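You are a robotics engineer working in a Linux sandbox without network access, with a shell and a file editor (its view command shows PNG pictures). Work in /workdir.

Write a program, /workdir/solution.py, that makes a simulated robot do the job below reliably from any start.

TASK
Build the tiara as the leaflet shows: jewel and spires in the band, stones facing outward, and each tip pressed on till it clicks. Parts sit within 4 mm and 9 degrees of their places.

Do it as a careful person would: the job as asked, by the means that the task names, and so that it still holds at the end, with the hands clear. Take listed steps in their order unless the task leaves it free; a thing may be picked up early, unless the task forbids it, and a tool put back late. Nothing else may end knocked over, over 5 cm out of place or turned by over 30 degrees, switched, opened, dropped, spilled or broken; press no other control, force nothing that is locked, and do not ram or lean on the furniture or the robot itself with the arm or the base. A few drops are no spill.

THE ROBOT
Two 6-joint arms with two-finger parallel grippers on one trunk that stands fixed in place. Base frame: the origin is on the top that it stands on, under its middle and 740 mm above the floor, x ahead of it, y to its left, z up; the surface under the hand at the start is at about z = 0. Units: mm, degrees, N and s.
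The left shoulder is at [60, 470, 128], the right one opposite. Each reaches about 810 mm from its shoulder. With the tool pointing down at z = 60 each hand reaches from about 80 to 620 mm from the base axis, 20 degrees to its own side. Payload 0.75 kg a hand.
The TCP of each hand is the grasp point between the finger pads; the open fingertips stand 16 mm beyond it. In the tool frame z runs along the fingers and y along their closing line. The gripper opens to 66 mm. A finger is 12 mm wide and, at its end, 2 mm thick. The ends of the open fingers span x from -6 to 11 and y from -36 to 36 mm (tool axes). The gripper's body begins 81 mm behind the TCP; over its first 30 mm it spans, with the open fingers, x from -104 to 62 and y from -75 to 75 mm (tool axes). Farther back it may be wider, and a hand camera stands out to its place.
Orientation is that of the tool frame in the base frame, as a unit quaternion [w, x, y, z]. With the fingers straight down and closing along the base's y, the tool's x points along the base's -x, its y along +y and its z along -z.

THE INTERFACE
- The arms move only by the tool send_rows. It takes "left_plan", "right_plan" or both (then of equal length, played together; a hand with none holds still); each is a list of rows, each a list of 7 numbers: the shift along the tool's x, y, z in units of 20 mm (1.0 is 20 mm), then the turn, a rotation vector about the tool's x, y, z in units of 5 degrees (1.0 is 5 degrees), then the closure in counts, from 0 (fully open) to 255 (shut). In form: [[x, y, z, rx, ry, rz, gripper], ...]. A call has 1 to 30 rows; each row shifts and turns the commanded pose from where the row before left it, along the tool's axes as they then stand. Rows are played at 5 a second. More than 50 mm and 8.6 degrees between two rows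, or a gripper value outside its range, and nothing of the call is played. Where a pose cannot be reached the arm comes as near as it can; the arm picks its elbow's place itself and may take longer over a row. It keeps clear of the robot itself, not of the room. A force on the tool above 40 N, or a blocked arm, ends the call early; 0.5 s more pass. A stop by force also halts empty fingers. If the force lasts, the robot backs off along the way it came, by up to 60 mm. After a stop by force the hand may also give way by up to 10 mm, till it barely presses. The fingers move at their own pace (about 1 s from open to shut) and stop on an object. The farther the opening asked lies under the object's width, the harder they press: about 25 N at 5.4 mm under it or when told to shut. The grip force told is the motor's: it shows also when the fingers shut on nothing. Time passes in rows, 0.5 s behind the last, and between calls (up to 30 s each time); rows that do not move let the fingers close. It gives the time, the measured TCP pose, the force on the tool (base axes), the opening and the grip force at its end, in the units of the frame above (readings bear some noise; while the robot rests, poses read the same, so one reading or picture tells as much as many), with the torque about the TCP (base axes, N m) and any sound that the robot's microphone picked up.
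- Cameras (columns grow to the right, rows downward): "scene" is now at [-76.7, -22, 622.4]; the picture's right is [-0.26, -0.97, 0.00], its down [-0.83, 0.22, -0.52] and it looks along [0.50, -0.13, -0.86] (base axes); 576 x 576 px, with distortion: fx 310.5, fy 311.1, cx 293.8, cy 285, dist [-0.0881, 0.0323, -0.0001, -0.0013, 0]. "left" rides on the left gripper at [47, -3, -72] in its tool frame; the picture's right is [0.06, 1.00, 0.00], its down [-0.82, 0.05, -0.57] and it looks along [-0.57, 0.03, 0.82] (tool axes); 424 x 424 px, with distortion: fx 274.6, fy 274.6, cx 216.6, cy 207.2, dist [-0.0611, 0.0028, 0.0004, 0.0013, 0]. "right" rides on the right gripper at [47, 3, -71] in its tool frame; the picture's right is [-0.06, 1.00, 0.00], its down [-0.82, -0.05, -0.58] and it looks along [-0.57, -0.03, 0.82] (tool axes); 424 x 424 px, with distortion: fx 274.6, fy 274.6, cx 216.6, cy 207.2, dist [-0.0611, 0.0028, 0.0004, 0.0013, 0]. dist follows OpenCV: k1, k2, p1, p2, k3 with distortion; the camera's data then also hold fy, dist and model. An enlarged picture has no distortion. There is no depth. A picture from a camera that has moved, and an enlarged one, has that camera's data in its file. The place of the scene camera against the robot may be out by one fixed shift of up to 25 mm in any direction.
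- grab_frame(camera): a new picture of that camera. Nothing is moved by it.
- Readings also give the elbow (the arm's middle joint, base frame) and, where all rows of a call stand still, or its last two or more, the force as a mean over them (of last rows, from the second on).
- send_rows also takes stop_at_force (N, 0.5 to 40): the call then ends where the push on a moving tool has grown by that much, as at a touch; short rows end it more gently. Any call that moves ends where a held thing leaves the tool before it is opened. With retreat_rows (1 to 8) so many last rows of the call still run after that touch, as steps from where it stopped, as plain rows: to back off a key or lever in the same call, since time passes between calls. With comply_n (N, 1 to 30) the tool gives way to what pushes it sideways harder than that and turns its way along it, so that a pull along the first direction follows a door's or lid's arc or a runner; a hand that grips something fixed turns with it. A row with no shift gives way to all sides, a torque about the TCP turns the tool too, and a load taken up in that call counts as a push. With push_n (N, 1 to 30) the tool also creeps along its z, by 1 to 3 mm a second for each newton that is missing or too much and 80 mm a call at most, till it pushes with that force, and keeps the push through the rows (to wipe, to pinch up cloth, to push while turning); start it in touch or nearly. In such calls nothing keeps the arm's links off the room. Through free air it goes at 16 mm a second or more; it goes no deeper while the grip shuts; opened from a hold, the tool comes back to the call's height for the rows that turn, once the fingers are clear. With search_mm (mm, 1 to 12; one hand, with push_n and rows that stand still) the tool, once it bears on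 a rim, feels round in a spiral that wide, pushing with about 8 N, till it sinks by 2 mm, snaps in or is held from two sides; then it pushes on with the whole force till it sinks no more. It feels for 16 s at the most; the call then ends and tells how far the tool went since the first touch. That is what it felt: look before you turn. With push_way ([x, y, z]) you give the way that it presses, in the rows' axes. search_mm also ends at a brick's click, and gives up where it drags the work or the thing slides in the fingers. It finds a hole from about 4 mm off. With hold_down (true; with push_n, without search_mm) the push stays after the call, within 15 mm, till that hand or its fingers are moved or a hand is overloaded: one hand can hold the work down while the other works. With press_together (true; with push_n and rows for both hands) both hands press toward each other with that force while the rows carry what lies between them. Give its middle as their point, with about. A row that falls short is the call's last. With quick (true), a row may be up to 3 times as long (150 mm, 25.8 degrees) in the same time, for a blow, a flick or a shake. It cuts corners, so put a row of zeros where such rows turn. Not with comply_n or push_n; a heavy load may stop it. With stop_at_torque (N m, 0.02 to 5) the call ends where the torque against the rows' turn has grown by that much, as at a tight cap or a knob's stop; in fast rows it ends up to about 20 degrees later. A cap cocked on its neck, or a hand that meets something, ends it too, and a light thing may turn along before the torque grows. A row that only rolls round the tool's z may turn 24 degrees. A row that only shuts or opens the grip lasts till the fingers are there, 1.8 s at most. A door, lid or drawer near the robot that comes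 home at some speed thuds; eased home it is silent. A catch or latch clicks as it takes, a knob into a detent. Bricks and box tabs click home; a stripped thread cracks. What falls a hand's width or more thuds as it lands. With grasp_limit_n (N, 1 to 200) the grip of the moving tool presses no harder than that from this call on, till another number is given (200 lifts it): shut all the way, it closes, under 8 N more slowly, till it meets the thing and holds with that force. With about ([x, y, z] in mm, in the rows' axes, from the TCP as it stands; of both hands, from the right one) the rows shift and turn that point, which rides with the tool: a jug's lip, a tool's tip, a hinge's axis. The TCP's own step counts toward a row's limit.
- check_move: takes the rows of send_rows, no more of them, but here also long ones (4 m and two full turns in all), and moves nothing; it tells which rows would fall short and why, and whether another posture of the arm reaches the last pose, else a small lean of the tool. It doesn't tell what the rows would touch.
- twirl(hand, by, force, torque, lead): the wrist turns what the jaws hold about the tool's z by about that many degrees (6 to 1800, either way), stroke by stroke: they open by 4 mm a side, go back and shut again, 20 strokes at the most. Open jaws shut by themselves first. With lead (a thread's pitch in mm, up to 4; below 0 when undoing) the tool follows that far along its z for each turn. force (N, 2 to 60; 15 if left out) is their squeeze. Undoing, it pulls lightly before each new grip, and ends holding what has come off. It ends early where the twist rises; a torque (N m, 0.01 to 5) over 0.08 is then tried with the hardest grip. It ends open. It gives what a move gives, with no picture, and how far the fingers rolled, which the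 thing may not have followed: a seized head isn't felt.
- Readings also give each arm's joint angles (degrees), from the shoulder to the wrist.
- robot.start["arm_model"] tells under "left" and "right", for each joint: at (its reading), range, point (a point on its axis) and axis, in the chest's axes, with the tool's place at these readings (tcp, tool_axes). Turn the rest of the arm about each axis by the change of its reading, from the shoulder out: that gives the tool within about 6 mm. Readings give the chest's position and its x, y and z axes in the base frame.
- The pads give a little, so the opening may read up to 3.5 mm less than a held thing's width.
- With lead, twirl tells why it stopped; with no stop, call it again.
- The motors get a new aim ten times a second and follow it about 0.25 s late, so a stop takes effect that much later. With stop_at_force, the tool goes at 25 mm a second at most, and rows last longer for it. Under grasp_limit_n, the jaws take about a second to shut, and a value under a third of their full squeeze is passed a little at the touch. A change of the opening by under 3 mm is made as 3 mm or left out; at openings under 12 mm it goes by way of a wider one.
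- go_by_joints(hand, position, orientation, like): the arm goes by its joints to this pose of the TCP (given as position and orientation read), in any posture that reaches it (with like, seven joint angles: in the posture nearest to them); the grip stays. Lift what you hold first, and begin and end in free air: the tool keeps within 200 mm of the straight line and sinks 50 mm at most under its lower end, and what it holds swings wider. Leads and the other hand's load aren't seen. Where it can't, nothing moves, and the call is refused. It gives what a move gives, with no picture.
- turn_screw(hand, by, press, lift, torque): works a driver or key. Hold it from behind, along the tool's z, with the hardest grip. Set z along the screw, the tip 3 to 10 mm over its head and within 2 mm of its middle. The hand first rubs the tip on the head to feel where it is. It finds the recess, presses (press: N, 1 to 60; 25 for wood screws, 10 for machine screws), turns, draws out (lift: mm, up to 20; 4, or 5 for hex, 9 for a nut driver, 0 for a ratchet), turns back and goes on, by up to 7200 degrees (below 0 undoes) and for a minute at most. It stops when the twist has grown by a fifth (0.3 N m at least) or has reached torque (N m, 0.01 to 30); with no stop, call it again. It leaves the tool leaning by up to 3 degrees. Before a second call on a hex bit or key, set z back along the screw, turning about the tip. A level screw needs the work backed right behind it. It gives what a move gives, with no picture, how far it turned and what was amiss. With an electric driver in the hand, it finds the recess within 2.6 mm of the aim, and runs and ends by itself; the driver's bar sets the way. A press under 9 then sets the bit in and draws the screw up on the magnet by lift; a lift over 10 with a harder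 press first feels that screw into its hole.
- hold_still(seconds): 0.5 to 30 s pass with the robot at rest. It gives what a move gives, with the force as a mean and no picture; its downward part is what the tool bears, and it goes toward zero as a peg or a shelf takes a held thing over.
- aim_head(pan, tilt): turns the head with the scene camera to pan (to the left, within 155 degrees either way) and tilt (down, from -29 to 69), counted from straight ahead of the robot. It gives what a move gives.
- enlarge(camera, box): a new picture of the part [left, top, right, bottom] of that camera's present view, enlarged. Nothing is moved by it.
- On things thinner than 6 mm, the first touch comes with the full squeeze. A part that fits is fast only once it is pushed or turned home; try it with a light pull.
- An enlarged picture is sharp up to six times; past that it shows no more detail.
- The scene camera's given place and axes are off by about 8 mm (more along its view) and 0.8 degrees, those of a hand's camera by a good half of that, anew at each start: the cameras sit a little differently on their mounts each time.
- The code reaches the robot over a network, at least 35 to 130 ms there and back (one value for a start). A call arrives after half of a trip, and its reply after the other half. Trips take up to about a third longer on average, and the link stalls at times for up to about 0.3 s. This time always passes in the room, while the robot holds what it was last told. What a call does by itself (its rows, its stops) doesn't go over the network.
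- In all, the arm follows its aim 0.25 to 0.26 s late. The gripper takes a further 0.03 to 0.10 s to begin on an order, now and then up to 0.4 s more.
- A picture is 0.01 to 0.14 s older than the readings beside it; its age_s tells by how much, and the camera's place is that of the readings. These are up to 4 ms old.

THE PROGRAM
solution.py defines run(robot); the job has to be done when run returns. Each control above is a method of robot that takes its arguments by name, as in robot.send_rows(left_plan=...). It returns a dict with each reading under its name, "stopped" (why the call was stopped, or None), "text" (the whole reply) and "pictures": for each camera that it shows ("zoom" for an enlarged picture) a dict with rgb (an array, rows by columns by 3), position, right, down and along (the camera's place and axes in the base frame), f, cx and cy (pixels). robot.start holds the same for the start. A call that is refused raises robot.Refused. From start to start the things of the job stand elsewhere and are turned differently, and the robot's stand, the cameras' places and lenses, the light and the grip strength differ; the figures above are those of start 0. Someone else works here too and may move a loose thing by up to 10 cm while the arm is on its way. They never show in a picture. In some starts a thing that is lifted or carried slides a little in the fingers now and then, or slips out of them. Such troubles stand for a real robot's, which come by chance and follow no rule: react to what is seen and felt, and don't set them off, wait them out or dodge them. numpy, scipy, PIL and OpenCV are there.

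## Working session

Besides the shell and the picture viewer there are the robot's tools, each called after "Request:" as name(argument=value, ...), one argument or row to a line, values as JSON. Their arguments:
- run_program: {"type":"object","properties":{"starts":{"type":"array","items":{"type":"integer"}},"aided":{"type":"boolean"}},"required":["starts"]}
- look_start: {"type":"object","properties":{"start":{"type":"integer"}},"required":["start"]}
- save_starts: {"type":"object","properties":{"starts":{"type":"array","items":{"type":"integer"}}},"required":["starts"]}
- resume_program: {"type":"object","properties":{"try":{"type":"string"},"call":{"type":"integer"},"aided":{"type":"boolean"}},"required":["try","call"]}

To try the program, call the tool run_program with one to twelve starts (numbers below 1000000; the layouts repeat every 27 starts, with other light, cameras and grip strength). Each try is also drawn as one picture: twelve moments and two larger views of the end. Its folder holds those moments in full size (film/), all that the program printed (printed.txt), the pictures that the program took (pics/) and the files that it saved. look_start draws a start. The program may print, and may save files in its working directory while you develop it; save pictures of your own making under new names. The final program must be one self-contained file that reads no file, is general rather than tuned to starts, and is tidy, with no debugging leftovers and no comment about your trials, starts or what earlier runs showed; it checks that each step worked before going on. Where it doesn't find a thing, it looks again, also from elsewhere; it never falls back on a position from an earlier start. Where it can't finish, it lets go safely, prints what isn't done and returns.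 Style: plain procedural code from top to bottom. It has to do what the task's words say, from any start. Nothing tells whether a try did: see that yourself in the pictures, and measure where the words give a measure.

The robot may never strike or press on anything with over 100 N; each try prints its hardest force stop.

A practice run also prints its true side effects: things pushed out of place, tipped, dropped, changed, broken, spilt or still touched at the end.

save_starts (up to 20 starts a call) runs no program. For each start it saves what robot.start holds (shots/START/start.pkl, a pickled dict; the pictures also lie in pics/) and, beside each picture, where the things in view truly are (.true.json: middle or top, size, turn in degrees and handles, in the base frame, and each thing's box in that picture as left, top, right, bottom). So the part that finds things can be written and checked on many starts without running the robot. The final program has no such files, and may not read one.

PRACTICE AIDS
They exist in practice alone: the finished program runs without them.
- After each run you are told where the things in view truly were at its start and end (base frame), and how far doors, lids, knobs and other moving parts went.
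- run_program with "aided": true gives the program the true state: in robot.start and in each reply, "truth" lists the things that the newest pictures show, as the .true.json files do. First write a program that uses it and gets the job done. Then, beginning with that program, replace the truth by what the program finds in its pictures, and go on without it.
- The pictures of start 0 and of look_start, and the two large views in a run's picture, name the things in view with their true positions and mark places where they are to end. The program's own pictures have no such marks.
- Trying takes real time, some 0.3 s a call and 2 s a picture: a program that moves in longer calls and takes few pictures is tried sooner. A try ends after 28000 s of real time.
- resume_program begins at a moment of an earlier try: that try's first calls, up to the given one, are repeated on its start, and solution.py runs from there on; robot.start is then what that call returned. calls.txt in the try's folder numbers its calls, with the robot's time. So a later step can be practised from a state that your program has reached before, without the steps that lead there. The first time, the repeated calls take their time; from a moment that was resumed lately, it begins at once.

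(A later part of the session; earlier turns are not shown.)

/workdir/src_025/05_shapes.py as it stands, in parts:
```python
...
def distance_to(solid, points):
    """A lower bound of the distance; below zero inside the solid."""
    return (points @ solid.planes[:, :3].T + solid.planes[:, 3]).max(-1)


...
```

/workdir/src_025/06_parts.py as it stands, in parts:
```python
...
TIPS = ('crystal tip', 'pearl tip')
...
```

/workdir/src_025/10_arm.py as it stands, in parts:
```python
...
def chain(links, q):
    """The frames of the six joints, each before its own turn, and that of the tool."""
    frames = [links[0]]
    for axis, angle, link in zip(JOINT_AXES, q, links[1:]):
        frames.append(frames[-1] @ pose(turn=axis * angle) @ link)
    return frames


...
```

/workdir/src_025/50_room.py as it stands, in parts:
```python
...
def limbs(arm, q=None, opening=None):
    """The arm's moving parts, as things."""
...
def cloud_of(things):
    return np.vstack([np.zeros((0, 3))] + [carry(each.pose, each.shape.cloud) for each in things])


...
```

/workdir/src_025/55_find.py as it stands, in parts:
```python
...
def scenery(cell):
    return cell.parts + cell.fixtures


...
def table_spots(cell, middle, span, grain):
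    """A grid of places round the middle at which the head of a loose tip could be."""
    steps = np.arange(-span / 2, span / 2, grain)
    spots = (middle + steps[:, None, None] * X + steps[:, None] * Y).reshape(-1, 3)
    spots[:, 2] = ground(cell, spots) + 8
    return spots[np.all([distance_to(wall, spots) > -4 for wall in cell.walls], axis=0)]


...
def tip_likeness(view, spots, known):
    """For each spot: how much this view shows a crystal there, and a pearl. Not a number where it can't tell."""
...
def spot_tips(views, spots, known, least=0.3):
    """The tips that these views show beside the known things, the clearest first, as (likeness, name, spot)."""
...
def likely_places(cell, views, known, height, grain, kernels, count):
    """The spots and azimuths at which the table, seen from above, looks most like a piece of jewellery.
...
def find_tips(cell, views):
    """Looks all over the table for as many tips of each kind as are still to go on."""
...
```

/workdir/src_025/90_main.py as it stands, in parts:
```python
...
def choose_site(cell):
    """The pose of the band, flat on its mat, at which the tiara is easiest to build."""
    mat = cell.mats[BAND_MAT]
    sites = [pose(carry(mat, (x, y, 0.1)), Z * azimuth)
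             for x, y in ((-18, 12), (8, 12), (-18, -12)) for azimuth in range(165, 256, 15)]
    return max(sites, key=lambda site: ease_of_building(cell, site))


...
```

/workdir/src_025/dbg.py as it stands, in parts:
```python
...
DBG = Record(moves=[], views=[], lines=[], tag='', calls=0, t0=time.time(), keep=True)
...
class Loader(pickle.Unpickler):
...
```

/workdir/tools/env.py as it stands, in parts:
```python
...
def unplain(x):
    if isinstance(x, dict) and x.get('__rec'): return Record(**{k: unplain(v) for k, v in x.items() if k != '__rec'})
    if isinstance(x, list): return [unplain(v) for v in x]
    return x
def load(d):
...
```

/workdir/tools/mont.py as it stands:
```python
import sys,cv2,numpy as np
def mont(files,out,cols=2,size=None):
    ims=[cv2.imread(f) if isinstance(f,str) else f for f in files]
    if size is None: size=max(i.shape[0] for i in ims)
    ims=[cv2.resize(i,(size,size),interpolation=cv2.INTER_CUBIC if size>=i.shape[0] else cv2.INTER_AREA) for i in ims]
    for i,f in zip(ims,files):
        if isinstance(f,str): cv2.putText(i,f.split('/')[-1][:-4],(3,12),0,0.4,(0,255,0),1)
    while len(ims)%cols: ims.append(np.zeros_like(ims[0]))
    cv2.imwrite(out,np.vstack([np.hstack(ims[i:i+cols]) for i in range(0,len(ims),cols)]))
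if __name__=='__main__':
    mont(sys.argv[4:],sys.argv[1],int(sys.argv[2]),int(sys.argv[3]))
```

Request:
run_program(
  starts=[45,46,47,48,49,50,51,52,53,55,56,57],
)

```text
start 45: the program ran to its end; ended at 1473 s after 1312 calls; force stops 0; side effects: none; picture: runs/025_start45/film.png
truly, at the start (base frame, mm): tiara band middle [410.0, -155.0, 17.0], turned -76.0 degrees; front jewel middle [241.0, 80.0, 29.0], turned -92.0 degrees; shortest spire middle [240.0, -14.0, 33.0], turned -92.0 degrees; short spire middle [308.0, -17.0, 38.0], turned -92.0 degrees; medium spire middle [312.0, 77.0, 42.0], turned -92.0 degrees; tall spire middle [380.0, 74.0, 47.0], turned -92.0 degrees; tallest spire middle [248.0, 127.0, 53.0], turned -92.0 degrees; tall spire middle [382.0, 121.0, 47.0], turned -92.0 degrees; medium spire middle [310.0, 30.0, 42.0], turned -92.0 degrees; short spire middle [242.0, 33.0, 38.0], turned -92.0 degrees; shortest spire middle [314.0, 124.0, 33.0], turned -92.0 degrees; crystal tip middle [223.0, -318.0, 15.0], turned -178.0 degrees; pearl tip middle [182.0, -186.0, 8.0], turned -179.0 degrees; crystal tip middle [219.0, -458.0, 9.0], turned -73.0 degrees; pearl tip middle [378.0, -296.0, 16.0], turned -14.0 degrees; crystal tip middle [345.0, -308.0, 15.0], turned -119.0 degrees
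truly, at the end (base frame, mm): tiara band middle [286.0, -158.0, 17.0], turned -60.0 degrees; front jewel middle [223.0, -194.0, 32.0], turned -60.0 degrees; shortest spire middle [257.0, -91.0, 36.0], turned -148.0 degrees; short spire middle [237.0, -110.0, 40.0], turned -126.0 degrees; medium spire middle [226.0, -135.0, 45.0], turned -104.0 degrees; tall spire middle [251.0, -209.0, 50.0], turned -38.0 degrees; tallest spire middle [233.0, -188.0, 56.0], turned -61.0 degrees; tall spire middle [224.0, -162.0, 50.0], turned -82.0 degrees; medium spire middle [275.0, -221.0, 45.0], turned -16.0 degrees; short spire middle [302.0, -224.0, 40.0], turned 6.0 degrees; shortest spire middle [328.0, -216.0, 36.0], turned 29.0 degrees; crystal tip middle [257.0, -91.0, 62.0], turned -178.0 degrees; pearl tip middle [224.0, -162.0, 89.0], turned -179.0 degrees; crystal tip middle [226.0, -135.0, 80.0], turned -83.0 degrees; pearl tip middle [251.0, -209.0, 89.0], turned -13.0 degrees; crystal tip middle [328.0, -216.0, 62.0], turned 88.0 degrees
Setback: stopped in row 7 (right hand): the held thing left the tool; the commanded pose is now the measured one.
The tiara is built.

start 46: the program ran to its end; ended at 1500 s after 1346 calls; force stops 0; side effects: none; picture: runs/025_start46/film.png
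truly, at the start (base frame, mm): tiara band middle [282.0, -102.0, 17.0], turned -80.0 degrees; front jewel middle [123.0, 139.0, 29.0], turned -94.0 degrees; shortest spire middle [120.0, 45.0, 33.0], turned -94.0 degrees; short spire middle [188.0, 41.0, 38.0], turned -94.0 degrees; medium spire middle [194.0, 134.0, 42.0], turned -94.0 degrees; tall spire middle [262.0, 130.0, 47.0], turned -94.0 degrees; tallest spire middle [131.0, 186.0, 53.0], turned -94.0 degrees; tall spire middle [265.0, 177.0, 47.0], turned -94.0 degrees; medium spire middle [191.0, 87.0, 42.0], turned -94.0 degrees; short spire middle [123.0, 92.0, 38.0], turned -94.0 degrees; shortest spire middle [197.0, 181.0, 33.0], turned -94.0 degrees; crystal tip middle [130.0, -220.0, 7.0], turned -89.0 degrees; pearl tip middle [419.0, -267.0, 8.0], turned -71.0 degrees; crystal tip middle [119.0, -134.0, 7.0], turned -57.0 degrees; pearl tip middle [147.0, -269.0, 8.0], turned 71.0 degrees; crystal tip middle [241.0, -412.0, 7.0], turned 80.0 degrees
truly, at the end (base frame, mm): tiara band middle [260.0, -107.0, 17.0], turned -75.0 degrees; front jewel middle [190.0, -127.0, 32.0], turned -75.0 degrees; shortest spire middle [249.0, -36.0, 36.0], turned -164.0 degrees; short spire middle [260.0, -176.0, 40.0], turned -9.0 degrees; medium spire middle [207.0, -70.0, 45.0], turned -119.0 degrees; tall spire middle [213.0, -148.0, 50.0], turned -52.0 degrees; tallest spire middle [201.0, -124.0, 56.0], turned -75.0 degrees; tall spire middle [199.0, -96.0, 50.0], turned -97.0 degrees; medium spire middle [234.0, -167.0, 45.0], turned -31.0 degrees; short spire middle [224.0, -50.0, 40.0], turned -141.0 degrees; shortest spire middle [287.0, -175.0, 36.0], turned 13.0 degrees; crystal tip middle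 [201.0, -124.0, 102.0], turned -163.0 degrees; pearl tip middle [260.0, -176.0, 70.0], turned 124.0 degrees; crystal tip middle [287.0, -175.0, 62.0], turned -84.0 degrees; pearl tip middle [213.0, -148.0, 89.0], turned -109.0 degrees; crystal tip middle [207.0, -70.0, 80.0], turned -44.0 degrees
Setback: the fingers did not get round the crystal tip.
Setback: the pearl tip is not where it was.
The tiara is built.

start 47: the program ran to its end; ended at 1379 s after 1194 calls; force stops 0; side effects: none; picture: runs/025_start47/film.png
truly, at the start (base frame, mm): tiara band middle [259.0, -89.0, 17.0], turned 180.0 degrees; front jewel middle [200.0, 122.0, 29.0], turned -89.0 degrees; shortest spire middle [206.0, 28.0, 33.0], turned -89.0 degrees; short spire middle [274.0, 30.0, 38.0], turned -89.0 degrees; medium spire middle [272.0, 123.0, 42.0], turned -89.0 degrees; tall spire middle [340.0, 125.0, 47.0], turned -89.0 degrees; tallest spire middle [204.0, 169.0, 53.0], turned -89.0 degrees; tall spire middle [338.0, 172.0, 47.0], turned -89.0 degrees; medium spire middle [273.0, 77.0, 42.0], turned -89.0 degrees; short spire middle [205.0, 75.0, 38.0], turned -89.0 degrees; shortest spire middle [270.0, 170.0, 33.0], turned -89.0 degrees; crystal tip middle [411.0, -186.0, 7.0], turned 103.0 degrees; pearl tip middle [402.0, -94.0, 8.0], turned 8.0 degrees; crystal tip middle [132.0, -356.0, 7.0], turned -143.0 degrees; pearl tip middle [297.0, -296.0, 16.0], turned 175.0 degrees; crystal tip middle [395.0, -412.0, 7.0], turned 4.0 degrees
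truly, at the end (base frame, mm): tiara band middle [236.0, -108.0, 17.0], turned -47.0 degrees; front jewel middle [183.0, -158.0, 32.0], turned -47.0 degrees; shortest spire middle [291.0, -156.0, 36.0], turned 41.0 degrees; short spire middle [268.0, -169.0, 40.0], turned 18.0 degrees; medium spire middle [241.0, -173.0, 45.0], turned -3.0 degrees; tall spire middle [214.0, -167.0, 50.0], turned -24.0 degrees; tallest spire middle [192.0, -150.0, 56.0], turned -47.0 degrees; tall spire middle [177.0, -127.0, 50.0], turned -68.0 degrees; medium spire middle [173.0, -100.0, 45.0], turned -91.0 degrees; short spire middle [178.0, -73.0, 40.0], turned -113.0 degrees; shortest spire middle [194.0, -50.0, 36.0], turned -135.0 degrees; crystal tip middle [192.0, -150.0, 102.0], turned 162.0 degrees; pearl tip middle [268.0, -169.0, 70.0], turned 84.0 degrees; crystal tip middle [291.0, -156.0, 62.0], turned 139.0 degrees; pearl tip middle [214.0, -167.0, 89.0], turned 176.0 degrees; crystal tip middle [172.0, -100.0, 80.0], turned 166.0 degrees
Setback: the fingers did not get round the pearl tip.
The tiara is built.

start 48: the program did not end by itself; ended at 99 s after 114 calls; force stops 0; side effects: none; picture: runs/025_start48/film.png
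truly, at the start (base frame, mm): tiara band middle [426.0, -160.0, 17.0], turned -89.0 degrees; front jewel middle [165.0, 87.0, 29.0], turned -93.0 degrees; shortest spire middle [163.0, -7.0, 33.0], turned -93.0 degrees; short spire middle [231.0, -10.0, 38.0], turned -93.0 degrees; medium spire middle [236.0, 84.0, 42.0], turned -93.0 degrees; tall spire middle [304.0, 80.0, 47.0], turned -93.0 degrees; tallest spire middle [172.0, 134.0, 53.0], turned -93.0 degrees; tall spire middle [306.0, 127.0, 47.0], turned -93.0 degrees; medium spire middle [234.0, 37.0, 42.0], turned -93.0 degrees; short spire middle [166.0, 40.0, 38.0], turned -93.0 degrees; shortest spire middle [238.0, 131.0, 33.0], turned -93.0 degrees; crystal tip middle [282.0, -478.0, 7.0], turned 48.0 degrees; pearl tip middle [321.0, -486.0, 7.0], turned -172.0 degrees; crystal tip middle [186.0, -236.0, 7.0], turned -173.0 degrees; pearl tip middle [287.0, -376.0, 16.0], turned -167.0 degrees; crystal tip middle [177.0, -158.0, 7.0], turned -28.0 degrees
truly, at the end (base frame, mm): tiara band middle [426.0, -160.0, 17.0], turned -89.0 degrees; front jewel middle [165.0, 87.0, 29.0], turned -93.0 degrees; shortest spire middle [163.0, -7.0, 33.0], turned -93.0 degrees; short spire middle [231.0, -10.0, 38.0], turned -93.0 degrees; medium spire middle [236.0, 84.0, 42.0], turned -93.0 degrees; tall spire middle [304.0, 80.0, 47.0], turned -93.0 degrees; tallest spire middle [172.0, 134.0, 53.0], turned -93.0 degrees; tall spire middle [306.0, 127.0, 47.0], turned -93.0 degrees; medium spire middle [234.0, 37.0, 42.0], turned -93.0 degrees; short spire middle [166.0, 40.0, 38.0], turned -93.0 degrees; shortest spire middle [238.0, 131.0, 33.0], turned -93.0 degrees; crystal tip middle [282.0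, -478.0, 7.0], turned 48.0 degrees; pearl tip middle [321.0, -486.0, 7.0], turned -172.0 degrees; crystal tip middle [186.0, -236.0, 7.0], turned -173.0 degrees; pearl tip middle [287.0, -376.0, 16.0], turned -167.0 degrees; crystal tip middle [177.0, -158.0, 7.0], turned -28.0 degrees

start 49: the program ran to its end; ended at 1526 s after 1415 calls; force stops 0; side effects: none; picture: runs/025_start49/film.png
truly, at the start (base frame, mm): tiara band middle [250.0, -130.0, 17.0], turned -18.0 degrees; front jewel middle [195.0, 136.0, 29.0], turned -91.0 degrees; shortest spire middle [197.0, 42.0, 33.0], turned -91.0 degrees; short spire middle [264.0, 40.0, 38.0], turned -91.0 degrees; medium spire middle [266.0, 134.0, 42.0], turned -91.0 degrees; tall spire middle [334.0, 133.0, 47.0], turned -91.0 degrees; tallest spire middle [201.0, 183.0, 53.0], turned -91.0 degrees; tall spire middle [335.0, 180.0, 47.0], turned -91.0 degrees; medium spire middle [265.0, 87.0, 42.0], turned -91.0 degrees; short spire middle [197.0, 89.0, 38.0], turned -91.0 degrees; shortest spire middle [267.0, 181.0, 33.0], turned -91.0 degrees; crystal tip middle [258.0, -412.0, 7.0], turned 77.0 degrees; pearl tip middle [357.0, -438.0, 7.0], turned -171.0 degrees; crystal tip middle [421.0, -251.0, 7.0], turned -177.0 degrees; pearl tip middle [373.0, -439.0, 8.0], turned -128.0 degrees; crystal tip middle [294.0, -418.0, 7.0], turned -72.0 degrees
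truly, at the end (base frame, mm): tiara band middle [236.0, -106.0, 17.0], turned -75.0 degrees; front jewel middle [166.0, -124.0, 32.0], turned -75.0 degrees; shortest spire middle [262.0, -174.0, 36.0], turned 12.0 degrees; short spire middle [235.0, -174.0, 40.0], turned -9.0 degrees; medium spire middle [184.0, -68.0, 45.0], turned -120.0 degrees; tall spire middle [189.0, -146.0, 50.0], turned -52.0 degrees; tallest spire middle [177.0, -122.0, 56.0], turned -74.0 degrees; tall spire middle [176.0, -94.0, 50.0], turned -97.0 degrees; medium spire middle [210.0, -165.0, 45.0], turned -31.0 degrees; short spire middle [202.0, -47.0, 40.0], turned -142.0 degrees; shortest spire middle [226.0, -35.0, 36.0], turned -163.0 degrees; crystal tip middle [184.0, -68.0, 80.0], turned -30.0 degrees; pearl tip middle [202.0, -47.0, 70.0], turned -153.0 degrees; crystal tip middle [177.0, -122.0, 102.0], turned -171.0 degrees; pearl tip middle [235.0, -174.0, 70.0], turned 18.0 degrees; crystal tip middle [226.0, -35.0, 62.0], turned -166.0 degrees
Setback: the crystal tip is hard to make out.
Setback: the crystal tip is not where it was.
The tiara is built.

start 50: the program ran to its end; ended at 1480 s after 1261 calls; force stops 0; side effects: none; picture: runs/025_start50/film.png
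truly, at the start (base frame, mm): tiara band middle [348.0, -158.0, 17.0], turned -113.0 degrees; front jewel middle [230.0, 79.0, 29.0], turned -89.0 degrees; shortest spire middle [235.0, -15.0, 33.0], turned -89.0 degrees; short spire middle [303.0, -14.0, 38.0], turned -89.0 degrees; medium spire middle [302.0, 80.0, 42.0], turned -89.0 degrees; tall spire middle [370.0, 81.0, 47.0], turned -89.0 degrees; tallest spire middle [235.0, 126.0, 53.0], turned -89.0 degrees; tall spire middle [369.0, 128.0, 47.0], turned -89.0 degrees; medium spire middle [302.0, 33.0, 42.0], turned -89.0 degrees; short spire middle [234.0, 32.0, 38.0], turned -89.0 degrees; shortest spire middle [301.0, 127.0, 33.0], turned -89.0 degrees; crystal tip middle [192.0, -315.0, 7.0], turned 8.0 degrees; pearl tip middle [309.0, -469.0, 7.0], turned 9.0 degrees; crystal tip middle [345.0, -383.0, 15.0], turned 120.0 degrees; crystal tip middle [465.0, -407.0, 7.0], turned -119.0 degrees; pearl tip middle [457.0, -470.0, 8.0], turned 45.0 degrees
truly, at the end (base frame, mm): tiara band middle [287.0, -159.0, 17.0], turned -61.0 degrees; front jewel middle [224.0, -195.0, 32.0], turned -61.0 degrees; shortest spire middle [258.0, -92.0, 36.0], turned -149.0 degrees; short spire middle [238.0, -111.0, 40.0], turned -127.0 degrees; medium spire middle [276.0, -222.0, 45.0], turned -16.0 degrees; tall spire middle [251.0, -210.0, 50.0], turned -39.0 degrees; tallest spire middle [234.0, -189.0, 56.0], turned -60.0 degrees; tall spire middle [224.0, -163.0, 50.0], turned -83.0 degrees; medium spire middle [226.0, -136.0, 45.0], turned -105.0 degrees; short spire middle [303.0, -225.0, 40.0], turned 4.0 degrees; shortest spire middle [329.0, -217.0, 36.0], turned 27.0 degrees; crystal tip middle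 [329.0, -217.0, 62.0], turned -75.0 degrees; pearl tip middle [238.0, -111.0, 70.0], turned -132.0 degrees; crystal tip middle [234.0, -189.0, 102.0], turned -174.0 degrees; pearl tip middle [224.0, -163.0, 89.0], turned -179.0 degrees; crystal tip middle [226.0, -136.0, 80.0], turned 154.0 degrees
The tiara is built.

start 51: the program ran to its end; ended at 1413 s after 1167 calls; force stops 0; side effects: none; picture: runs/025_start51/film.png
truly, at the start (base frame, mm): tiara band middle [338.0, -114.0, 17.0], turned -88.0 degrees; front jewel middle [280.0, 137.0, 29.0], turned -93.0 degrees; shortest spire middle [279.0, 42.0, 33.0], turned -93.0 degrees; short spire middle [347.0, 39.0, 38.0], turned -93.0 degrees; medium spire middle [352.0, 133.0, 42.0], turned -93.0 degrees; tall spire middle [419.0, 130.0, 47.0], turned -93.0 degrees; tallest spire middle [287.0, 183.0, 53.0], turned -93.0 degrees; tall spire middle [422.0, 177.0, 47.0], turned -93.0 degrees; medium spire middle [349.0, 86.0, 42.0], turned -93.0 degrees; short spire middle [281.0, 89.0, 38.0], turned -93.0 degrees; shortest spire middle [354.0, 180.0, 33.0], turned -93.0 degrees; crystal tip middle [442.0, -138.0, 15.0], turned 8.0 degrees; pearl tip middle [354.0, -304.0, 16.0], turned -135.0 degrees; crystal tip middle [438.0, -252.0, 7.0], turned -105.0 degrees; pearl tip middle [348.0, -416.0, 8.0], turned 7.0 degrees; crystal tip middle [407.0, -318.0, 15.0], turned -16.0 degrees
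truly, at the end (base frame, mm): tiara band middle [307.0, -112.0, 17.0], turned -45.0 degrees; front jewel middle [256.0, -164.0, 32.0], turned -45.0 degrees; shortest spire middle [364.0, -157.0, 36.0], turned 44.0 degrees; short spire middle [341.0, -171.0, 40.0], turned 21.0 degrees; medium spire middle [243.0, -105.0, 45.0], turned -88.0 degrees; tall spire middle [287.0, -170.0, 50.0], turned -23.0 degrees; tallest spire middle [264.0, -155.0, 56.0], turned -45.0 degrees; tall spire middle [249.0, -133.0, 50.0], turned -66.0 degrees; medium spire middle [314.0, -176.0, 45.0], turned -1.0 degrees; short spire middle [247.0, -79.0, 40.0], turned -111.0 degrees; shortest spire middle [262.0, -55.0, 36.0], turned -133.0 degrees; crystal tip middle [262.0, -55.0, 62.0], turned -163.0 degrees; pearl tip middle [287.0, -170.0, 89.0], turned -134.0 degrees; crystal tip middle [364.0, -157.0, 62.0], turned -71.0 degrees; pearl tip middle [247.0, -79.0, 70.0], turned -173.0 degrees; crystal tip middle [243.0, -105.0, 80.0], turned 135.0 degrees
The tiara is built.

start 52: the program ran to its end; ended at 1746 s after 1593 calls; force stops 0; side effects: none; picture: runs/025_start52/film.png
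truly, at the start (base frame, mm): tiara band middle [319.0, -165.0, 17.0], turned -90.0 degrees; front jewel middle [318.0, 76.0, 29.0], turned -92.0 degrees; shortest spire middle [318.0, -18.0, 33.0], turned -92.0 degrees; short spire middle [386.0, -21.0, 38.0], turned -92.0 degrees; medium spire middle [389.0, 73.0, 42.0], turned -92.0 degrees; tall spire middle [457.0, 71.0, 47.0], turned -92.0 degrees; tallest spire middle [324.0, 122.0, 53.0], turned -92.0 degrees; tall spire middle [458.0, 118.0, 47.0], turned -92.0 degrees; medium spire middle [387.0, 26.0, 42.0], turned -92.0 degrees; short spire middle [319.0, 29.0, 38.0], turned -92.0 degrees; shortest spire middle [390.0, 120.0, 33.0], turned -92.0 degrees; crystal tip middle [418.0, -400.0, 15.0], turned -23.0 degrees; pearl tip middle [289.0, -495.0, 8.0], turned 93.0 degrees; crystal tip middle [196.0, -420.0, 7.0], turned 91.0 degrees; pearl tip middle [190.0, -193.0, 8.0], turned -132.0 degrees; crystal tip middle [424.0, -468.0, 7.0], turned 10.0 degrees
truly, at the end (base frame, mm): tiara band middle [293.0, -161.0, 17.0], turned -31.0 degrees; front jewel middle [255.0, -223.0, 32.0], turned -32.0 degrees; shortest spire middle [359.0, -191.0, 36.0], turned 57.0 degrees; short spire middle [226.0, -143.0, 40.0], turned -97.0 degrees; medium spire middle [228.0, -171.0, 45.0], turned -75.0 degrees; tall spire middle [287.0, -223.0, 50.0], turned -9.0 degrees; tallest spire middle [261.0, -213.0, 56.0], turned -31.0 degrees; tall spire middle [240.0, -195.0, 50.0], turned -54.0 degrees; medium spire middle [314.0, -222.0, 45.0], turned 13.0 degrees; short spire middle [340.0, -211.0, 40.0], turned 35.0 degrees; shortest spire middle [235.0, -116.0, 36.0], turned -119.0 degrees; crystal tip middle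 [228.0, -171.0, 80.0], turned 31.0 degrees; pearl tip middle [240.0, -195.0, 89.0], turned -41.0 degrees; crystal tip middle [359.0, -191.0, 62.0], turned -84.0 degrees; pearl tip middle [340.0, -211.0, 70.0], turned 49.0 degrees; crystal tip middle [261.0, -213.0, 102.0], turned -8.0 degrees
Setback: the crystal tip is hard to make out.
Setback: the crystal tip is hard to make out.
Setback: the crystal tip is hard to make out.
The tiara is built.

start 53: the program ran to its end; ended at 1380 s after 1110 calls; force stops 0; side effects: none; picture: runs/025_start53/film.png
truly, at the start (base frame, mm): tiara band middle [293.0, -111.0, 17.0], turned -114.0 degrees; front jewel middle [141.0, 140.0, 29.0], turned -88.0 degrees; shortest spire middle [146.0, 46.0, 33.0], turned -88.0 degrees; short spire middle [214.0, 48.0, 38.0], turned -88.0 degrees; medium spire middle [212.0, 142.0, 42.0], turned -88.0 degrees; tall spire middle [280.0, 144.0, 47.0], turned -88.0 degrees; tallest spire middle [144.0, 187.0, 53.0], turned -88.0 degrees; tall spire middle [279.0, 191.0, 47.0], turned -88.0 degrees; medium spire middle [213.0, 95.0, 42.0], turned -88.0 degrees; short spire middle [145.0, 93.0, 38.0], turned -88.0 degrees; shortest spire middle [211.0, 189.0, 33.0], turned -88.0 degrees; crystal tip middle [190.0, -436.0, 7.0], turned 160.0 degrees; pearl tip middle [396.0, -381.0, 8.0], turned -155.0 degrees; crystal tip middle [264.0, -430.0, 7.0], turned -87.0 degrees; pearl tip middle [367.0, -422.0, 8.0], turned -59.0 degrees; crystal tip middle [115.0, -262.0, 7.0], turned 162.0 degrees
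truly, at the end (base frame, mm): tiara band middle [262.0, -106.0, 17.0], turned -75.0 degrees; front jewel middle [192.0, -124.0, 32.0], turned -76.0 degrees; shortest spire middle [288.0, -173.0, 36.0], turned 12.0 degrees; short spire middle [261.0, -174.0, 40.0], turned -11.0 degrees; medium spire middle [210.0, -68.0, 45.0], turned -119.0 degrees; tall spire middle [215.0, -146.0, 50.0], turned -54.0 degrees; tallest spire middle [203.0, -121.0, 56.0], turned -75.0 degrees; tall spire middle [201.0, -94.0, 50.0], turned -97.0 degrees; medium spire middle [235.0, -165.0, 45.0], turned -31.0 degrees; short spire middle [228.0, -48.0, 40.0], turned -141.0 degrees; shortest spire middle [252.0, -35.0, 36.0], turned -163.0 degrees; crystal tip middle [210.0, -68.0, 80.0], turned -42.0 degrees; pearl tip middle [215.0, -146.0, 89.0], turned -139.0 degrees; crystal tip middle [252.0, -35.0, 62.0], turned -31.0 degrees; pearl tip middle [228.0, -47.0, 70.0], turned -14.0 degrees; crystal tip middle [235.0, -165.0, 80.0], turned -147.0 degrees
The tiara is built.

start 55: the program ran to its end; ended at 1441 s after 1215 calls; force stops 0; side effects: none; picture: runs/025_start55/film.png
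truly, at the start (base frame, mm): tiara band middle [315.0, -110.0, 17.0], turned 15.0 degrees; front jewel middle [168.0, 141.0, 29.0], turned -88.0 degrees; shortest spire middle [175.0, 47.0, 33.0], turned -88.0 degrees; short spire middle [243.0, 49.0, 38.0], turned -88.0 degrees; medium spire middle [239.0, 143.0, 42.0], turned -88.0 degrees; tall spire middle [307.0, 146.0, 47.0], turned -88.0 degrees; tallest spire middle [171.0, 188.0, 53.0], turned -88.0 degrees; tall spire middle [305.0, 193.0, 47.0], turned -88.0 degrees; medium spire middle [241.0, 96.0, 42.0], turned -88.0 degrees; short spire middle [173.0, 94.0, 38.0], turned -88.0 degrees; shortest spire middle [237.0, 190.0, 33.0], turned -88.0 degrees; crystal tip middle [160.0, -315.0, 15.0], turned 66.0 degrees; pearl tip middle [103.0, -257.0, 8.0], turned 28.0 degrees; crystal tip middle [238.0, -347.0, 15.0], turned -122.0 degrees; pearl tip middle [431.0, -340.0, 8.0], turned -65.0 degrees; crystal tip middle [141.0, -108.0, 7.0], turned 170.0 degrees
truly, at the end (base frame, mm): tiara band middle [286.0, -96.0, 17.0], turned -76.0 degrees; front jewel middle [214.0, -114.0, 32.0], turned -75.0 degrees; shortest spire middle [312.0, -163.0, 36.0], turned 12.0 degrees; short spire middle [251.0, -37.0, 40.0], turned -142.0 degrees; medium spire middle [233.0, -58.0, 45.0], turned -120.0 degrees; tall spire middle [238.0, -136.0, 50.0], turned -53.0 degrees; tallest spire middle [226.0, -112.0, 56.0], turned -76.0 degrees; tall spire middle [225.0, -84.0, 50.0], turned -98.0 degrees; medium spire middle [258.0, -155.0, 45.0], turned -31.0 degrees; short spire middle [284.0, -164.0, 40.0], turned -10.0 degrees; shortest spire middle [275.0, -25.0, 36.0], turned -164.0 degrees; crystal tip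 middle [226.0, -111.0, 102.0], turned -31.0 degrees; pearl tip middle [238.0, -136.0, 89.0], turned 29.0 degrees; crystal tip middle [312.0, -163.0, 62.0], turned -94.0 degrees; pearl tip middle [284.0, -164.0, 70.0], turned 145.0 degrees; crystal tip middle [258.0, -154.0, 80.0], turned -10.0 degrees
The tiara is built.

start 56: the program ran to its end; ended at 1844 s after 1788 calls; force stops 0; side effects: none; picture: runs/025_start56/film.png
truly, at the start (base frame, mm): tiara band middle [179.0, -107.0, 18.0], turned -102.0 degrees; front jewel middle [167.0, 140.0, 29.0], turned -95.0 degrees; shortest spire middle [163.0, 46.0, 33.0], turned -95.0 degrees; short spire middle [230.0, 40.0, 38.0], turned -95.0 degrees; medium spire middle [238.0, 134.0, 42.0], turned -95.0 degrees; tall spire middle [306.0, 128.0, 47.0], turned -95.0 degrees; tallest spire middle [176.0, 187.0, 53.0], turned -95.0 degrees; tall spire middle [310.0, 175.0, 47.0], turned -95.0 degrees; medium spire middle [234.0, 87.0, 42.0], turned -95.0 degrees; short spire middle [167.0, 93.0, 38.0], turned -95.0 degrees; shortest spire middle [242.0, 181.0, 33.0], turned -95.0 degrees; crystal tip middle [232.0, -308.0, 15.0], turned 70.0 degrees; pearl tip middle [215.0, -427.0, 8.0], turned 85.0 degrees; crystal tip middle [141.0, -320.0, 7.0], turned -105.0 degrees; pearl tip middle [415.0, -356.0, 7.0], turned 67.0 degrees; crystal tip middle [263.0, -421.0, 7.0], turned -99.0 degrees
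truly, at the end (base frame, mm): tiara band middle [252.0, -102.0, 17.0], turned -74.0 degrees; front jewel middle [181.0, -122.0, 32.0], turned -74.0 degrees; shortest spire middle [279.0, -169.0, 36.0], turned 13.0 degrees; short spire middle [252.0, -170.0, 40.0], turned -9.0 degrees; medium spire middle [198.0, -65.0, 45.0], turned -119.0 degrees; tall spire middle [205.0, -143.0, 50.0], turned -52.0 degrees; tallest spire middle [193.0, -118.0, 56.0], turned -74.0 degrees; tall spire middle [190.0, -91.0, 50.0], turned -96.0 degrees; medium spire middle [226.0, -161.0, 45.0], turned -30.0 degrees; short spire middle [217.0, -44.0, 40.0], turned -141.0 degrees; shortest spire middle [241.0, -30.0, 36.0], turned -163.0 degrees; crystal tip middle [198.0, -65.0, 80.0], turned -38.0 degrees; pearl tip middle [252.0, -170.0, 70.0], turned 86.0 degrees; crystal tip middle [241.0, -30.0, 62.0], turned -31.0 degrees; pearl tip middle [216.0, -44.0, 70.0], turned 30.0 degrees; crystal tip middle [193.0, -118.0, 102.0], turned -72.0 degrees
Setback: stopped in row 14 (right hand): the arm was blocked (upper arm on something outside); the commanded pose is now the measured one.
Setback: stopped in row 18 (right hand): the arm was blocked (upper arm on something outside); the commanded pose is now the measured one.
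Setback: stopped in row 11 (right hand): the arm was blocked (upper arm on something outside); the commanded pose is now the measured one.
Setback: stopped in row 18 (right hand): the arm was blocked (upper arm on something outside); the commanded pose is now the measured one.
Setback: stopped in row 18 (right hand): the arm was blocked (upper arm on something outside); the commanded pose is now the measured one.
Setback: stopped in row 10 (right hand): the arm was blocked (upper arm on something outside); the commanded pose is now the measured one.
Setback: stopped in row 18 (right hand): the arm was blocked (upper arm on something outside); the commanded pose is now the measured one.
The tiara is built.

start 57: the program ran to its end; ended at 1407 s after 1159 calls; force stops 0; side effects: none; picture: runs/025_start57/film.png
truly, at the start (base frame, mm): tiara band middle [350.0, -187.0, 17.0], turned -174.0 degrees; front jewel middle [278.0, 79.0, 29.0], turned -86.0 degrees; shortest spire middle [288.0, -14.0, 33.0], turned -86.0 degrees; short spire middle [356.0, -9.0, 38.0], turned -86.0 degrees; medium spire middle [349.0, 85.0, 42.0], turned -86.0 degrees; tall spire middle [417.0, 89.0, 47.0], turned -86.0 degrees; tallest spire middle [279.0, 127.0, 53.0], turned -86.0 degrees; tall spire middle [413.0, 136.0, 47.0], turned -86.0 degrees; medium spire middle [352.0, 38.0, 42.0], turned -86.0 degrees; short spire middle [284.0, 33.0, 38.0], turned -86.0 degrees; shortest spire middle [345.0, 131.0, 33.0], turned -86.0 degrees; crystal tip middle [150.0, -213.0, 7.0], turned 36.0 degrees; pearl tip middle [237.0, -206.0, 16.0], turned -32.0 degrees; crystal tip middle [266.0, -338.0, 15.0], turned 103.0 degrees; pearl tip middle [247.0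, -504.0, 8.0], turned -150.0 degrees; crystal tip middle [176.0, -322.0, 7.0], turned -94.0 degrees
truly, at the end (base frame, mm): tiara band middle [307.0, -160.0, 17.0], turned -58.0 degrees; front jewel middle [245.0, -198.0, 32.0], turned -58.0 degrees; shortest spire middle [276.0, -95.0, 36.0], turned -146.0 degrees; short spire middle [256.0, -114.0, 40.0], turned -124.0 degrees; medium spire middle [246.0, -139.0, 45.0], turned -102.0 degrees; tall spire middle [273.0, -213.0, 50.0], turned -36.0 degrees; tallest spire middle [257.0, -191.0, 56.0], turned -58.0 degrees; tall spire middle [245.0, -167.0, 50.0], turned -80.0 degrees; medium spire middle [298.0, -224.0, 45.0], turned -13.0 degrees; short spire middle [326.0, -226.0, 40.0], turned 8.0 degrees; shortest spire middle [351.0, -217.0, 36.0], turned 30.0 degrees; crystal tip middle [351.0, -217.0, 62.0], turned -70.0 degrees; pearl tip middle [273.0, -213.0, 89.0], turned -31.0 degrees; crystal tip middle [298.0, -224.0, 80.0], turned -66.0 degrees; pearl tip middle [245.0, -167.0, 89.0], turned 76.0 degrees; crystal tip middle [276.0, -95.0, 62.0], turned -14.0 degrees
The tiara is built.
```

```bash
cd /workdir; ls runs/025_start48; cat runs/025_start48/printed.txt | tail -20 | cut -c1-200; tail -3 runs/025_start48/calls.txt; tail -5 runs/025_start48/notes.txt | cut -c1-200; echo; grep -E "room|TROUBLE|PLAN|LACK" runs/025_start56/notes.txt | cut -c1-150 | head -60
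```

```text
calls.txt
film
film.png
pics
printed.txt
solution.py
112 99.1 s enlarge
113 99.2 s enlarge
114 99.3 s enlarge

[7 v5] room leaflet x 438 slope 0.01 y -392..28 wall -584 0.01
[35 v16] room leaflet x 441 slope 0.01 y -386..32 wall -580 0.01
[63 v27] room leaflet x 440 slope 0.01 y -390..30 wall -581 0.00
[114 v78] PLAN pearl tip right ease 5.0 opening 24 lean [14, 14] [ 338.01 -147.82    7.93] [ 397.3 -313.8    0. ]
[134 v81] PLAN band right ease 4.9 opening 26 lean [7, 0] [ 188.49 -109.02   11.11] [258.5  -99.09   8.1 ]
[163 v88] PLAN front jewel right ease 3.3 opening 22 lean [25, 24] [167.2  139.49  10.18] [ 181.31 -121.07   12.28]
[206 v103] PLAN tallest spire left ease 4.0 opening 16 lean [24, 24] [171.4  184.84  10.  ] [ 190.05 -118.11   12.63]
[247 v116] PLAN tall spire right ease 4.0 opening 16 lean [35, 34] [303.39 124.77  10.16] [ 202.69 -143.57   12.66]
[286 v129] PLAN tall spire left ease 4.8 opening 16 lean [24, 25] [306.99 175.67  10.13] [187.86 -90.54  12.75]
[348 v151] PLAN medium spire right ease 5.0 opening 16 lean [24, 24] [231.11  82.96  10.15] [ 222.69 -161.52   12.9 ]
[389 v164] PLAN medium spire left ease 4.3 opening 16 lean [15, 15] [233.45 134.96  10.25] [196.08 -64.39  12.88]
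[451 v186] PLAN short spire right ease 5.0 opening 16 lean [14, 14] [226.    35.18  10.13] [ 248.55 -170.59   12.94]
[487 v199] PLAN short spire left ease 4.3 opening 16 lean [15, 15] [161.65  94.65  10.17] [213.44 -43.42  12.71]
[522 v212] PLAN shortest spire right ease 5.0 opening 16 lean [14, 15] [157.71  40.75  10.11] [ 275.85 -169.79   12.76]
[568 v228] PLAN shortest spire left ease 3.7 opening 16 lean [15, 15] [236.11 176.59  10.18] [237.73 -30.46  12.81]
[664 v296] PLAN crystal tip right ease 3.6 opening 24 lean [38, 51] [ 252.03 -418.97    6.95] [ 189.99 -117.58   93.28]
[705 v308] PLAN crystal tip right ease 4.0 opening 24 lean [45, 44] [ 349.33 -295.48   15.1 ] [ 223.24 -160.62   71.  ]
[746 v323] PLAN crystal tip right ease 5.0 opening 24 lean [14, 15] [ 226.27 -314.91   14.92] [ 292.8  -336.01   14.92]
[765 v326] PLAN crystal tip right ease 3.6 opening 24 lean [38, 51] [ 292.8  -336.01   14.92] [196.08 -64.73  71.23]
[807 v338] PLAN crystal tip right ease 4.7 opening 24 lean [0, 0] [ 122.97 -246.65    7.  ] [ 347.3  -284.8    14.92]
[828 v341] PLAN crystal tip right ease 4.0 opening 24 lean [45, 44] [ 347.3  -284.8    14.92] [ 276.3  -168.07   53.24]
[869 v353] PLAN crystal tip right ease 3.5 opening 19 lean [0, 0] [ 140.67 -311.56    6.99] [ 347.3  -284.8    14.92]
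[874 v353] TROUBLE stopped in row 14 (right hand): the arm was blocked (upper arm on something outside); the commanded pose is now the measured one
[935 v411] PLAN crystal tip right ease 3.4 opening 19 lean [0, 0] [ 140.73 -311.55    6.97] [ 347.3  -284.8    14.92]
[939 v411] TROUBLE stopped in row 18 (right hand): the arm was blocked (upper arm on something outside); the commanded pose is now the measured one
[1000 v469] LACK [] [0, 0]
[1087 v521] LACK [] [0, 0]
[1087 v521] PLAN crystal tip right ease 3.9 opening 19 lean [0, 0] [ 140.76 -311.22    7.2 ] [ 347.3  -284.8    14.92]
[1091 v521] TROUBLE stopped in row 11 (right hand): the arm was blocked (upper arm on something outside); the commanded pose is now the measured one
[1152 v579] PLAN crystal tip right ease 3.4 opening 19 lean [0, 0] [ 140.78 -311.45    6.98] [ 347.3  -284.8    14.92]
[1156 v579] TROUBLE stopped in row 18 (right hand): the arm was blocked (upper arm on something outside); the commanded pose is now the measured one
[1217 v637] PLAN crystal tip right ease 3.4 opening 19 lean [0, 0] [ 140.78 -311.45    6.98] [ 347.3  -284.8    14.92]
[1221 v637] TROUBLE stopped in row 18 (right hand): the arm was blocked (upper arm on something outside); the commanded pose is now the measured one
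[1282 v695] LACK [] [0, 0]
[1369 v747] LACK [] [0, 0]
[1369 v747] PLAN crystal tip right ease 3.7 opening 19 lean [0, 0] [ 140.73 -311.3     7.11] [ 347.3  -284.8    14.92]
[1373 v747] TROUBLE stopped in row 10 (right hand): the arm was blocked (upper arm on something outside); the commanded pose is now the measured one
[1434 v805] PLAN crystal tip right ease 3.4 opening 19 lean [0, 0] [ 140.79 -311.42    6.98] [ 347.3  -284.8    14.92]
[1438 v805] TROUBLE stopped in row 18 (right hand): the arm was blocked (upper arm on something outside); the commanded pose is now the measured one
[1499 v863] PLAN crystal tip right ease 2.5 opening 19 lean [20, 15] [ 140.74 -311.39    6.98] [ 347.3  -284.8    14.92]
[1517 v866] PLAN crystal tip right ease 3.0 opening 24 lean [30, 59] [ 347.3  -284.8    14.92] [237.65 -30.21  53.28]
[1562 v878] PLAN pearl tip right ease 5.0 opening 24 lean [15, 15] [ 395.41 -316.75   -0.52] [ 202.13 -142.46   81.34]
[1605 v890] PLAN pearl tip right ease 5.0 opening 24 lean [14, 14] [ 345.64 -412.44   -0.61] [187.22 -90.69  81.41]
[1648 v902] PLAN pearl tip right ease 5.0 opening 24 lean [24, 24] [ 212.68 -426.52   -0.54] [ 248.49 -169.46   62.36]
[1691 v914] PLAN pearl tip right ease 2.7 opening 24 lean [38, 51] [ 419.28 -357.64    6.64] [213.76 -43.19  62.26]tail: cannot open 'runs/025_start48/notes.txt' for reading: No such file or directory
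```

```bash
cd /workdir; export OMP_NUM_THREADS=1; free -m | head -2; nproc; cat > t28.py <<'E'
exec(open('/workdir/tools/env.py').read())
cell,V,M=load('runs/025_start56')
arm=cell.right
for m in M:
    if m['extra'].get('stopped'):
        q=m['q']; fr=chain(arm.bent_links,q); L=limbs(arm,q)
        up=cloud_of([L[-1]]); fo=cloud_of([L[-2]])
        print(m['call'],'q',q.round(),'elbow',fr[2][:3,3].round(),'ymin upper %.0f fore %.0f'%(up[:,1].min(),fo[:,1].min()),'wall dist %.1f %.1f'%(distance_to(cell.walls[1],up).min(),distance_to(cell.walls[1],fo).min()),m['force'])
# nearest approach to the wall in all runs without a stop
for d in sorted(glob.glob('runs/025*')+glob.glob('runs/020*')):
    if not os.path.exists(d+'/log.pkl'): continue
    L=pickle.load(open(d+'/log.pkl','rb')); c=unplain(L['cell']); arm=c.arms[1]
    ms=[m for m in L['moves'] if m['arm']=='right' and m['q'][1]<5 and not m['extra'].get('stopped')]
    r=min((distance_to(c.walls[1],cloud_of([limbs(arm,m['q'])[-1]])).min(),m['call'],m['q'][:3].round().tolist()) for m in ms)
    print(d[5:],'%.0f'%r[0],r[1:],[l.split('wall')[1] for l in open(d+'/notes.txt').read().split('\n') if 'room' in l])
E
python t28.py
```

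```text
               total        used        free      shared  buff/cache   available
Mem:            3984         315        3711          13         163        3669
1
873 q [ 58. -23. 148.   6.  54. -22.] elbow [  28. -517.  429.] ymin upper -580 fore -579 wall dist -3.3 -1.9 [-2.9 -1.  -1.7]
938 q [ 52. -23. 146.   3.  58. -25.] elbow [  21. -516.  428.] ymin upper -579 fore -579 wall dist -2.1 -1.9 [-1.8 -2.4 -3.7]
1090 q [ 62. -22. 150.   1.  53. -14.] elbow [  31. -518.  429.] ymin upper -581 fore -578 wall dist -4.0 -1.8 [ 5.8 11.4 -6.4]
1155 q [ 52. -23. 146.   3.  58. -25.] elbow [  21. -516.  428.] ymin upper -579 fore -579 wall dist -1.9 -1.9 [-0.4 -4.1 -3.1]
1220 q [ 51. -23. 146.   3.  58. -26.] elbow [  20. -516.  428.] ymin upper -579 fore -579 wall dist -1.9 -1.9 [-2.  -0.4 -3.5]
1372 q [ 62. -22. 149.   1.  54. -13.] elbow [  31. -518.  429.] ymin upper -581 fore -578 wall dist -4.0 -1.8 [0.  2.  2.2]
1437 q [ 52. -23. 146.   3.  58. -25.] elbow [  21. -516.  428.] ymin upper -579 fore -579 wall dist -2.1 -2.0 [-1.7 -1.  -3.4]
020_start33 42 (58, [63.0, -23.0, 128.0]) [' -627 -0.01', ' -634 0.01', ' -633 -0.01']
020_start34 29 (58, [69.0, -24.0, 129.0]) [' -619 -0.00', ' -633 -0.01', ' -630 -0.01']
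020_start39 31 (43, [13.0, -28.0, 124.0]) [' -573 -0.01', ' -575 -0.01', ' -583 -0.00']
020_start41 37 (60, [52.0, -26.0, 131.0]) [' -638 -0.00', ' -633 -0.01', ' -633 -0.00']
020_start42 22 (842, [53.0, -15.0, 155.0]) [' -577 -0.02', ' -575 -0.01', ' -579 0.01']
020_start43 23 (45, [40.0, -19.0, 117.0]) [' -575 -0.01', ' -582 -0.00', ' -583 -0.00']
025_start45 36 (60, [65.0, -23.0, 129.0]) [' -624 0.00', ' -632 -0.00', ' -631 -0.01']
025_start46 31 (45, [62.0, -15.0, 113.0]) [' -554 -0.00', ' -579 -0.00', ' -584 -0.00']
025_start47 38 (54, [41.0, -15.0, 118.0]) [' -572 0.00', ' -581 0.00', ' -585 0.02']
025_start49 -5 (696, [57.0, -22.0, 154.0]) [' -563 0.01', ' -579 -0.02', ' -583 0.01']
025_start50 40 (60, [64.0, -23.0, 128.0]) [' -648 0.01', ' -633 0.01', ' -629 -0.01']
025_start51 23 (45, [41.0, -20.0, 117.0]) [' -578 0.00', ' -583 -0.02', ' -586 -0.00']
025_start52 28 (60, [58.0, -27.0, 132.0]) [' -639 0.01', ' -639 0.00', ' -635 0.00']
025_start53 24 (904, [41.0, -18.0, 148.0]) [' -574 -0.01', ' -580 0.01', ' -586 0.01']
025_start55 19 (755, [31.0, -23.0, 148.0]) [' -594 0.00', ' -580 -0.01', ' -585 0.00']
025_start56 -4 (1096, [62.0, -22.0, 150.0]) [' -584 0.01', ' -580 0.01', ' -581 0.00']
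025_start57 20 (60, [56.0, -28.0, 132.0]) [' -645 0.01', ' -636 -0.02', ' -633 -0.01']
```

```bash
cd /workdir; export OMP_NUM_THREADS=1; dmesg 2>/dev/null | tail -5 | cut -c1-220; ls -la --time-style=full-iso runs/025_start48 runs/025_start48/pics | cut -c30-120 | (head -12; tail -3); ls -la --time-style=full-iso runs/025_start5[01]/notes.txt | cut -c30-120; cat > t29.py <<'E'
exec(open('/workdir/tools/env.py').read())
import io, resource, cProfile, pstats
def snap(d, call=None):
    L=pickle.load(open(d+'/log.pkl','rb')); S=L['snaps']
    c=Loader(io.BytesIO(S[call or min(S)])).load(); c.robot=Record(start=L['start']); return c
if __name__=='__main__':
    cell=snap(sys.argv[1]); t=time.time()
    pr=cProfile.Profile(); pr.enable(); s=choose_site(cell); pr.disable()
    print(time.time()-t, resource.getrusage(0).ru_maxrss/1e3)
    pstats.Stats(pr).sort_stats('cumtime').print_stats(14)
E
python t29.py runs/025_start50 | cut -c1-140 | grep -v '^$'
```

```text
4096 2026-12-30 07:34:26.301724592 +0000 .
4096 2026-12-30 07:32:25.713719506 +0000 ..
2170 1970-01-01 00:00:00.000000000 +0000 calls.txt
4096 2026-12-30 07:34:25.761724570 +0000 film
3326 1970-01-01 00:00:00.000000000 +0000 film.png
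4096 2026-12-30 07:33:52.266045409 +0000 pics
   0 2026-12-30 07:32:14.693922060 +0000 printed.txt
1919 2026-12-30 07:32:14.390780623 +0000 solution.py


82 1970-01-01 00:00:00.000000000 +0000 127_zoom.png
96 1970-01-01 00:00:00.000000000 +0000 128_zoom.json
49 1970-01-01 00:00:00.000000000 +0000 128_zoom.png
6 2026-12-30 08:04:07.063812813 +0000 runs/025_start50/notes.txt
1 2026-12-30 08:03:03.963810930 +0000 runs/025_start51/notes.txt
31.82665252685547 191.58
         15289608 function calls (15143138 primitive calls) in 31.827 seconds
   Ordered by: cumulative time
   List reduced from 156 to 14 due to restriction <14>
   ncalls  tottime  percall  cumtime  percall filename:lineno(function)
        1    0.000    0.000   31.827   31.827 /workdir/src/90_main.py:71(choose_site)
 146469/1    0.030    0.000   31.826   31.826 {built-in method builtins.max}
       21    0.000    0.000   31.826    1.516 /workdir/src/90_main.py:76(<lambda>)
       21    0.003    0.000   31.826    1.516 /workdir/src/65_plan.py:158(ease_of_building)
      210    0.014    0.000   31.820    0.152 /workdir/src/65_plan.py:148(plan_insertion)
      462    0.157    0.000   31.798    0.069 /workdir/src/65_plan.py:104(plan_move)
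    25595    0.117    0.000   30.805    0.001 /workdir/src/65_plan.py:87(best_pose)
    18480    0.189    0.000   18.882    0.001 /workdir/src/50_room.py:113(clearance)
    18480    3.178    0.000   10.245    0.001 /workdir/src/50_room.py:103(distance_from)
   699307    9.177    0.000    9.177    0.000 {method 'reduce' of 'numpy.ufunc' objects}
   253016    2.449    0.000    7.512    0.000 /workdir/src/05_shapes.py:15(distance_to)
     9240    0.164    0.000    7.013    0.001 /workdir/src/10_arm.py:69(joints_for)
   289714    0.117    0.000    5.143    0.000 {method 'max' of 'numpy.ndarray' objects}
```

```bash
cd /workdir; export OMP_NUM_THREADS=1; cat > t30.py <<'E'
exec(open('/workdir/t29.py').read().split("if __name__")[0])
import tracemalloc
DBG.keep=False
d=sys.argv[1]
cell=snap(d); _,V,M=load(d)
vs=[pic(v) for v in V if v.tag=='stock' and v.arm is None and v.index<60][3:18]
del V,M
def find_perched_tip(*a): pass
print('rss',resource.getrusage(0).ru_maxrss/1e3)
tracemalloc.start()
def peak(name,f):
    tracemalloc.reset_peak(); t=time.time(); b=tracemalloc.get_traced_memory()[0]; r=f(); print(name,'%.1f s peak %.0f MB kept %.0f'%(time.time()-t,(tracemalloc.get_traced_memory()[1]-b)/1e6,(tracemalloc.get_traced_memory()[0]-b)/1e6)); return r
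spots=peak('spots',lambda:table_spots(cell,np.array([290,-190,0]),900,1.5)); print(len(spots))
known=[p for p in scenery(cell) if p.name not in TIPS]
peak('like',lambda:tip_likeness(vs[7],spots,known))
F=peak('spot_tips',lambda:spot_tips(vs,spots,known)); print([(round(float(l),2),n[0],s[:2].round().tolist()) for l,n,s in F])
peak('find_tips',lambda:find_tips(cell,vs))
k=[(np.ones((67,67)),np.ones((67,67)))]*36
peak('likely',lambda:likely_places(cell,vs,known,7,2,k,4))
E
python t30.py runs/025_start50
```

```text
rss 281.136
spots 0.6 s peak 161 MB kept 6
260450
like 0.2 s peak 40 MB kept 8
spot_tips 4.4 s peak 197 MB kept 56
[(0.98, 'c', [462.0, -404.0]), (0.93, 'c', [470.0, -266.0]), (0.92, 'c', [144.0, -175.0]), (0.92, 'c', [347.0, -379.0]), (0.87, 'c', [194.0, -313.0]), (0.76, 'p', [188.0, -204.0]), (0.65, 'p', [452.0, -318.0]), (0.58, 'p', [460.0, -469.0]), (0.57, 'p', [310.0, -469.0]), (0.33, 'p', [215.0, -302.0]), (0.32, 'c', [526.0, -286.0]), (0.31, 'p', [215.0, -156.0]), (0.3, 'p', [215.0, -376.0])]
find_tips 17.1 s peak 161 MB kept 0
likely 1.5 s peak 64 MB kept 0
```

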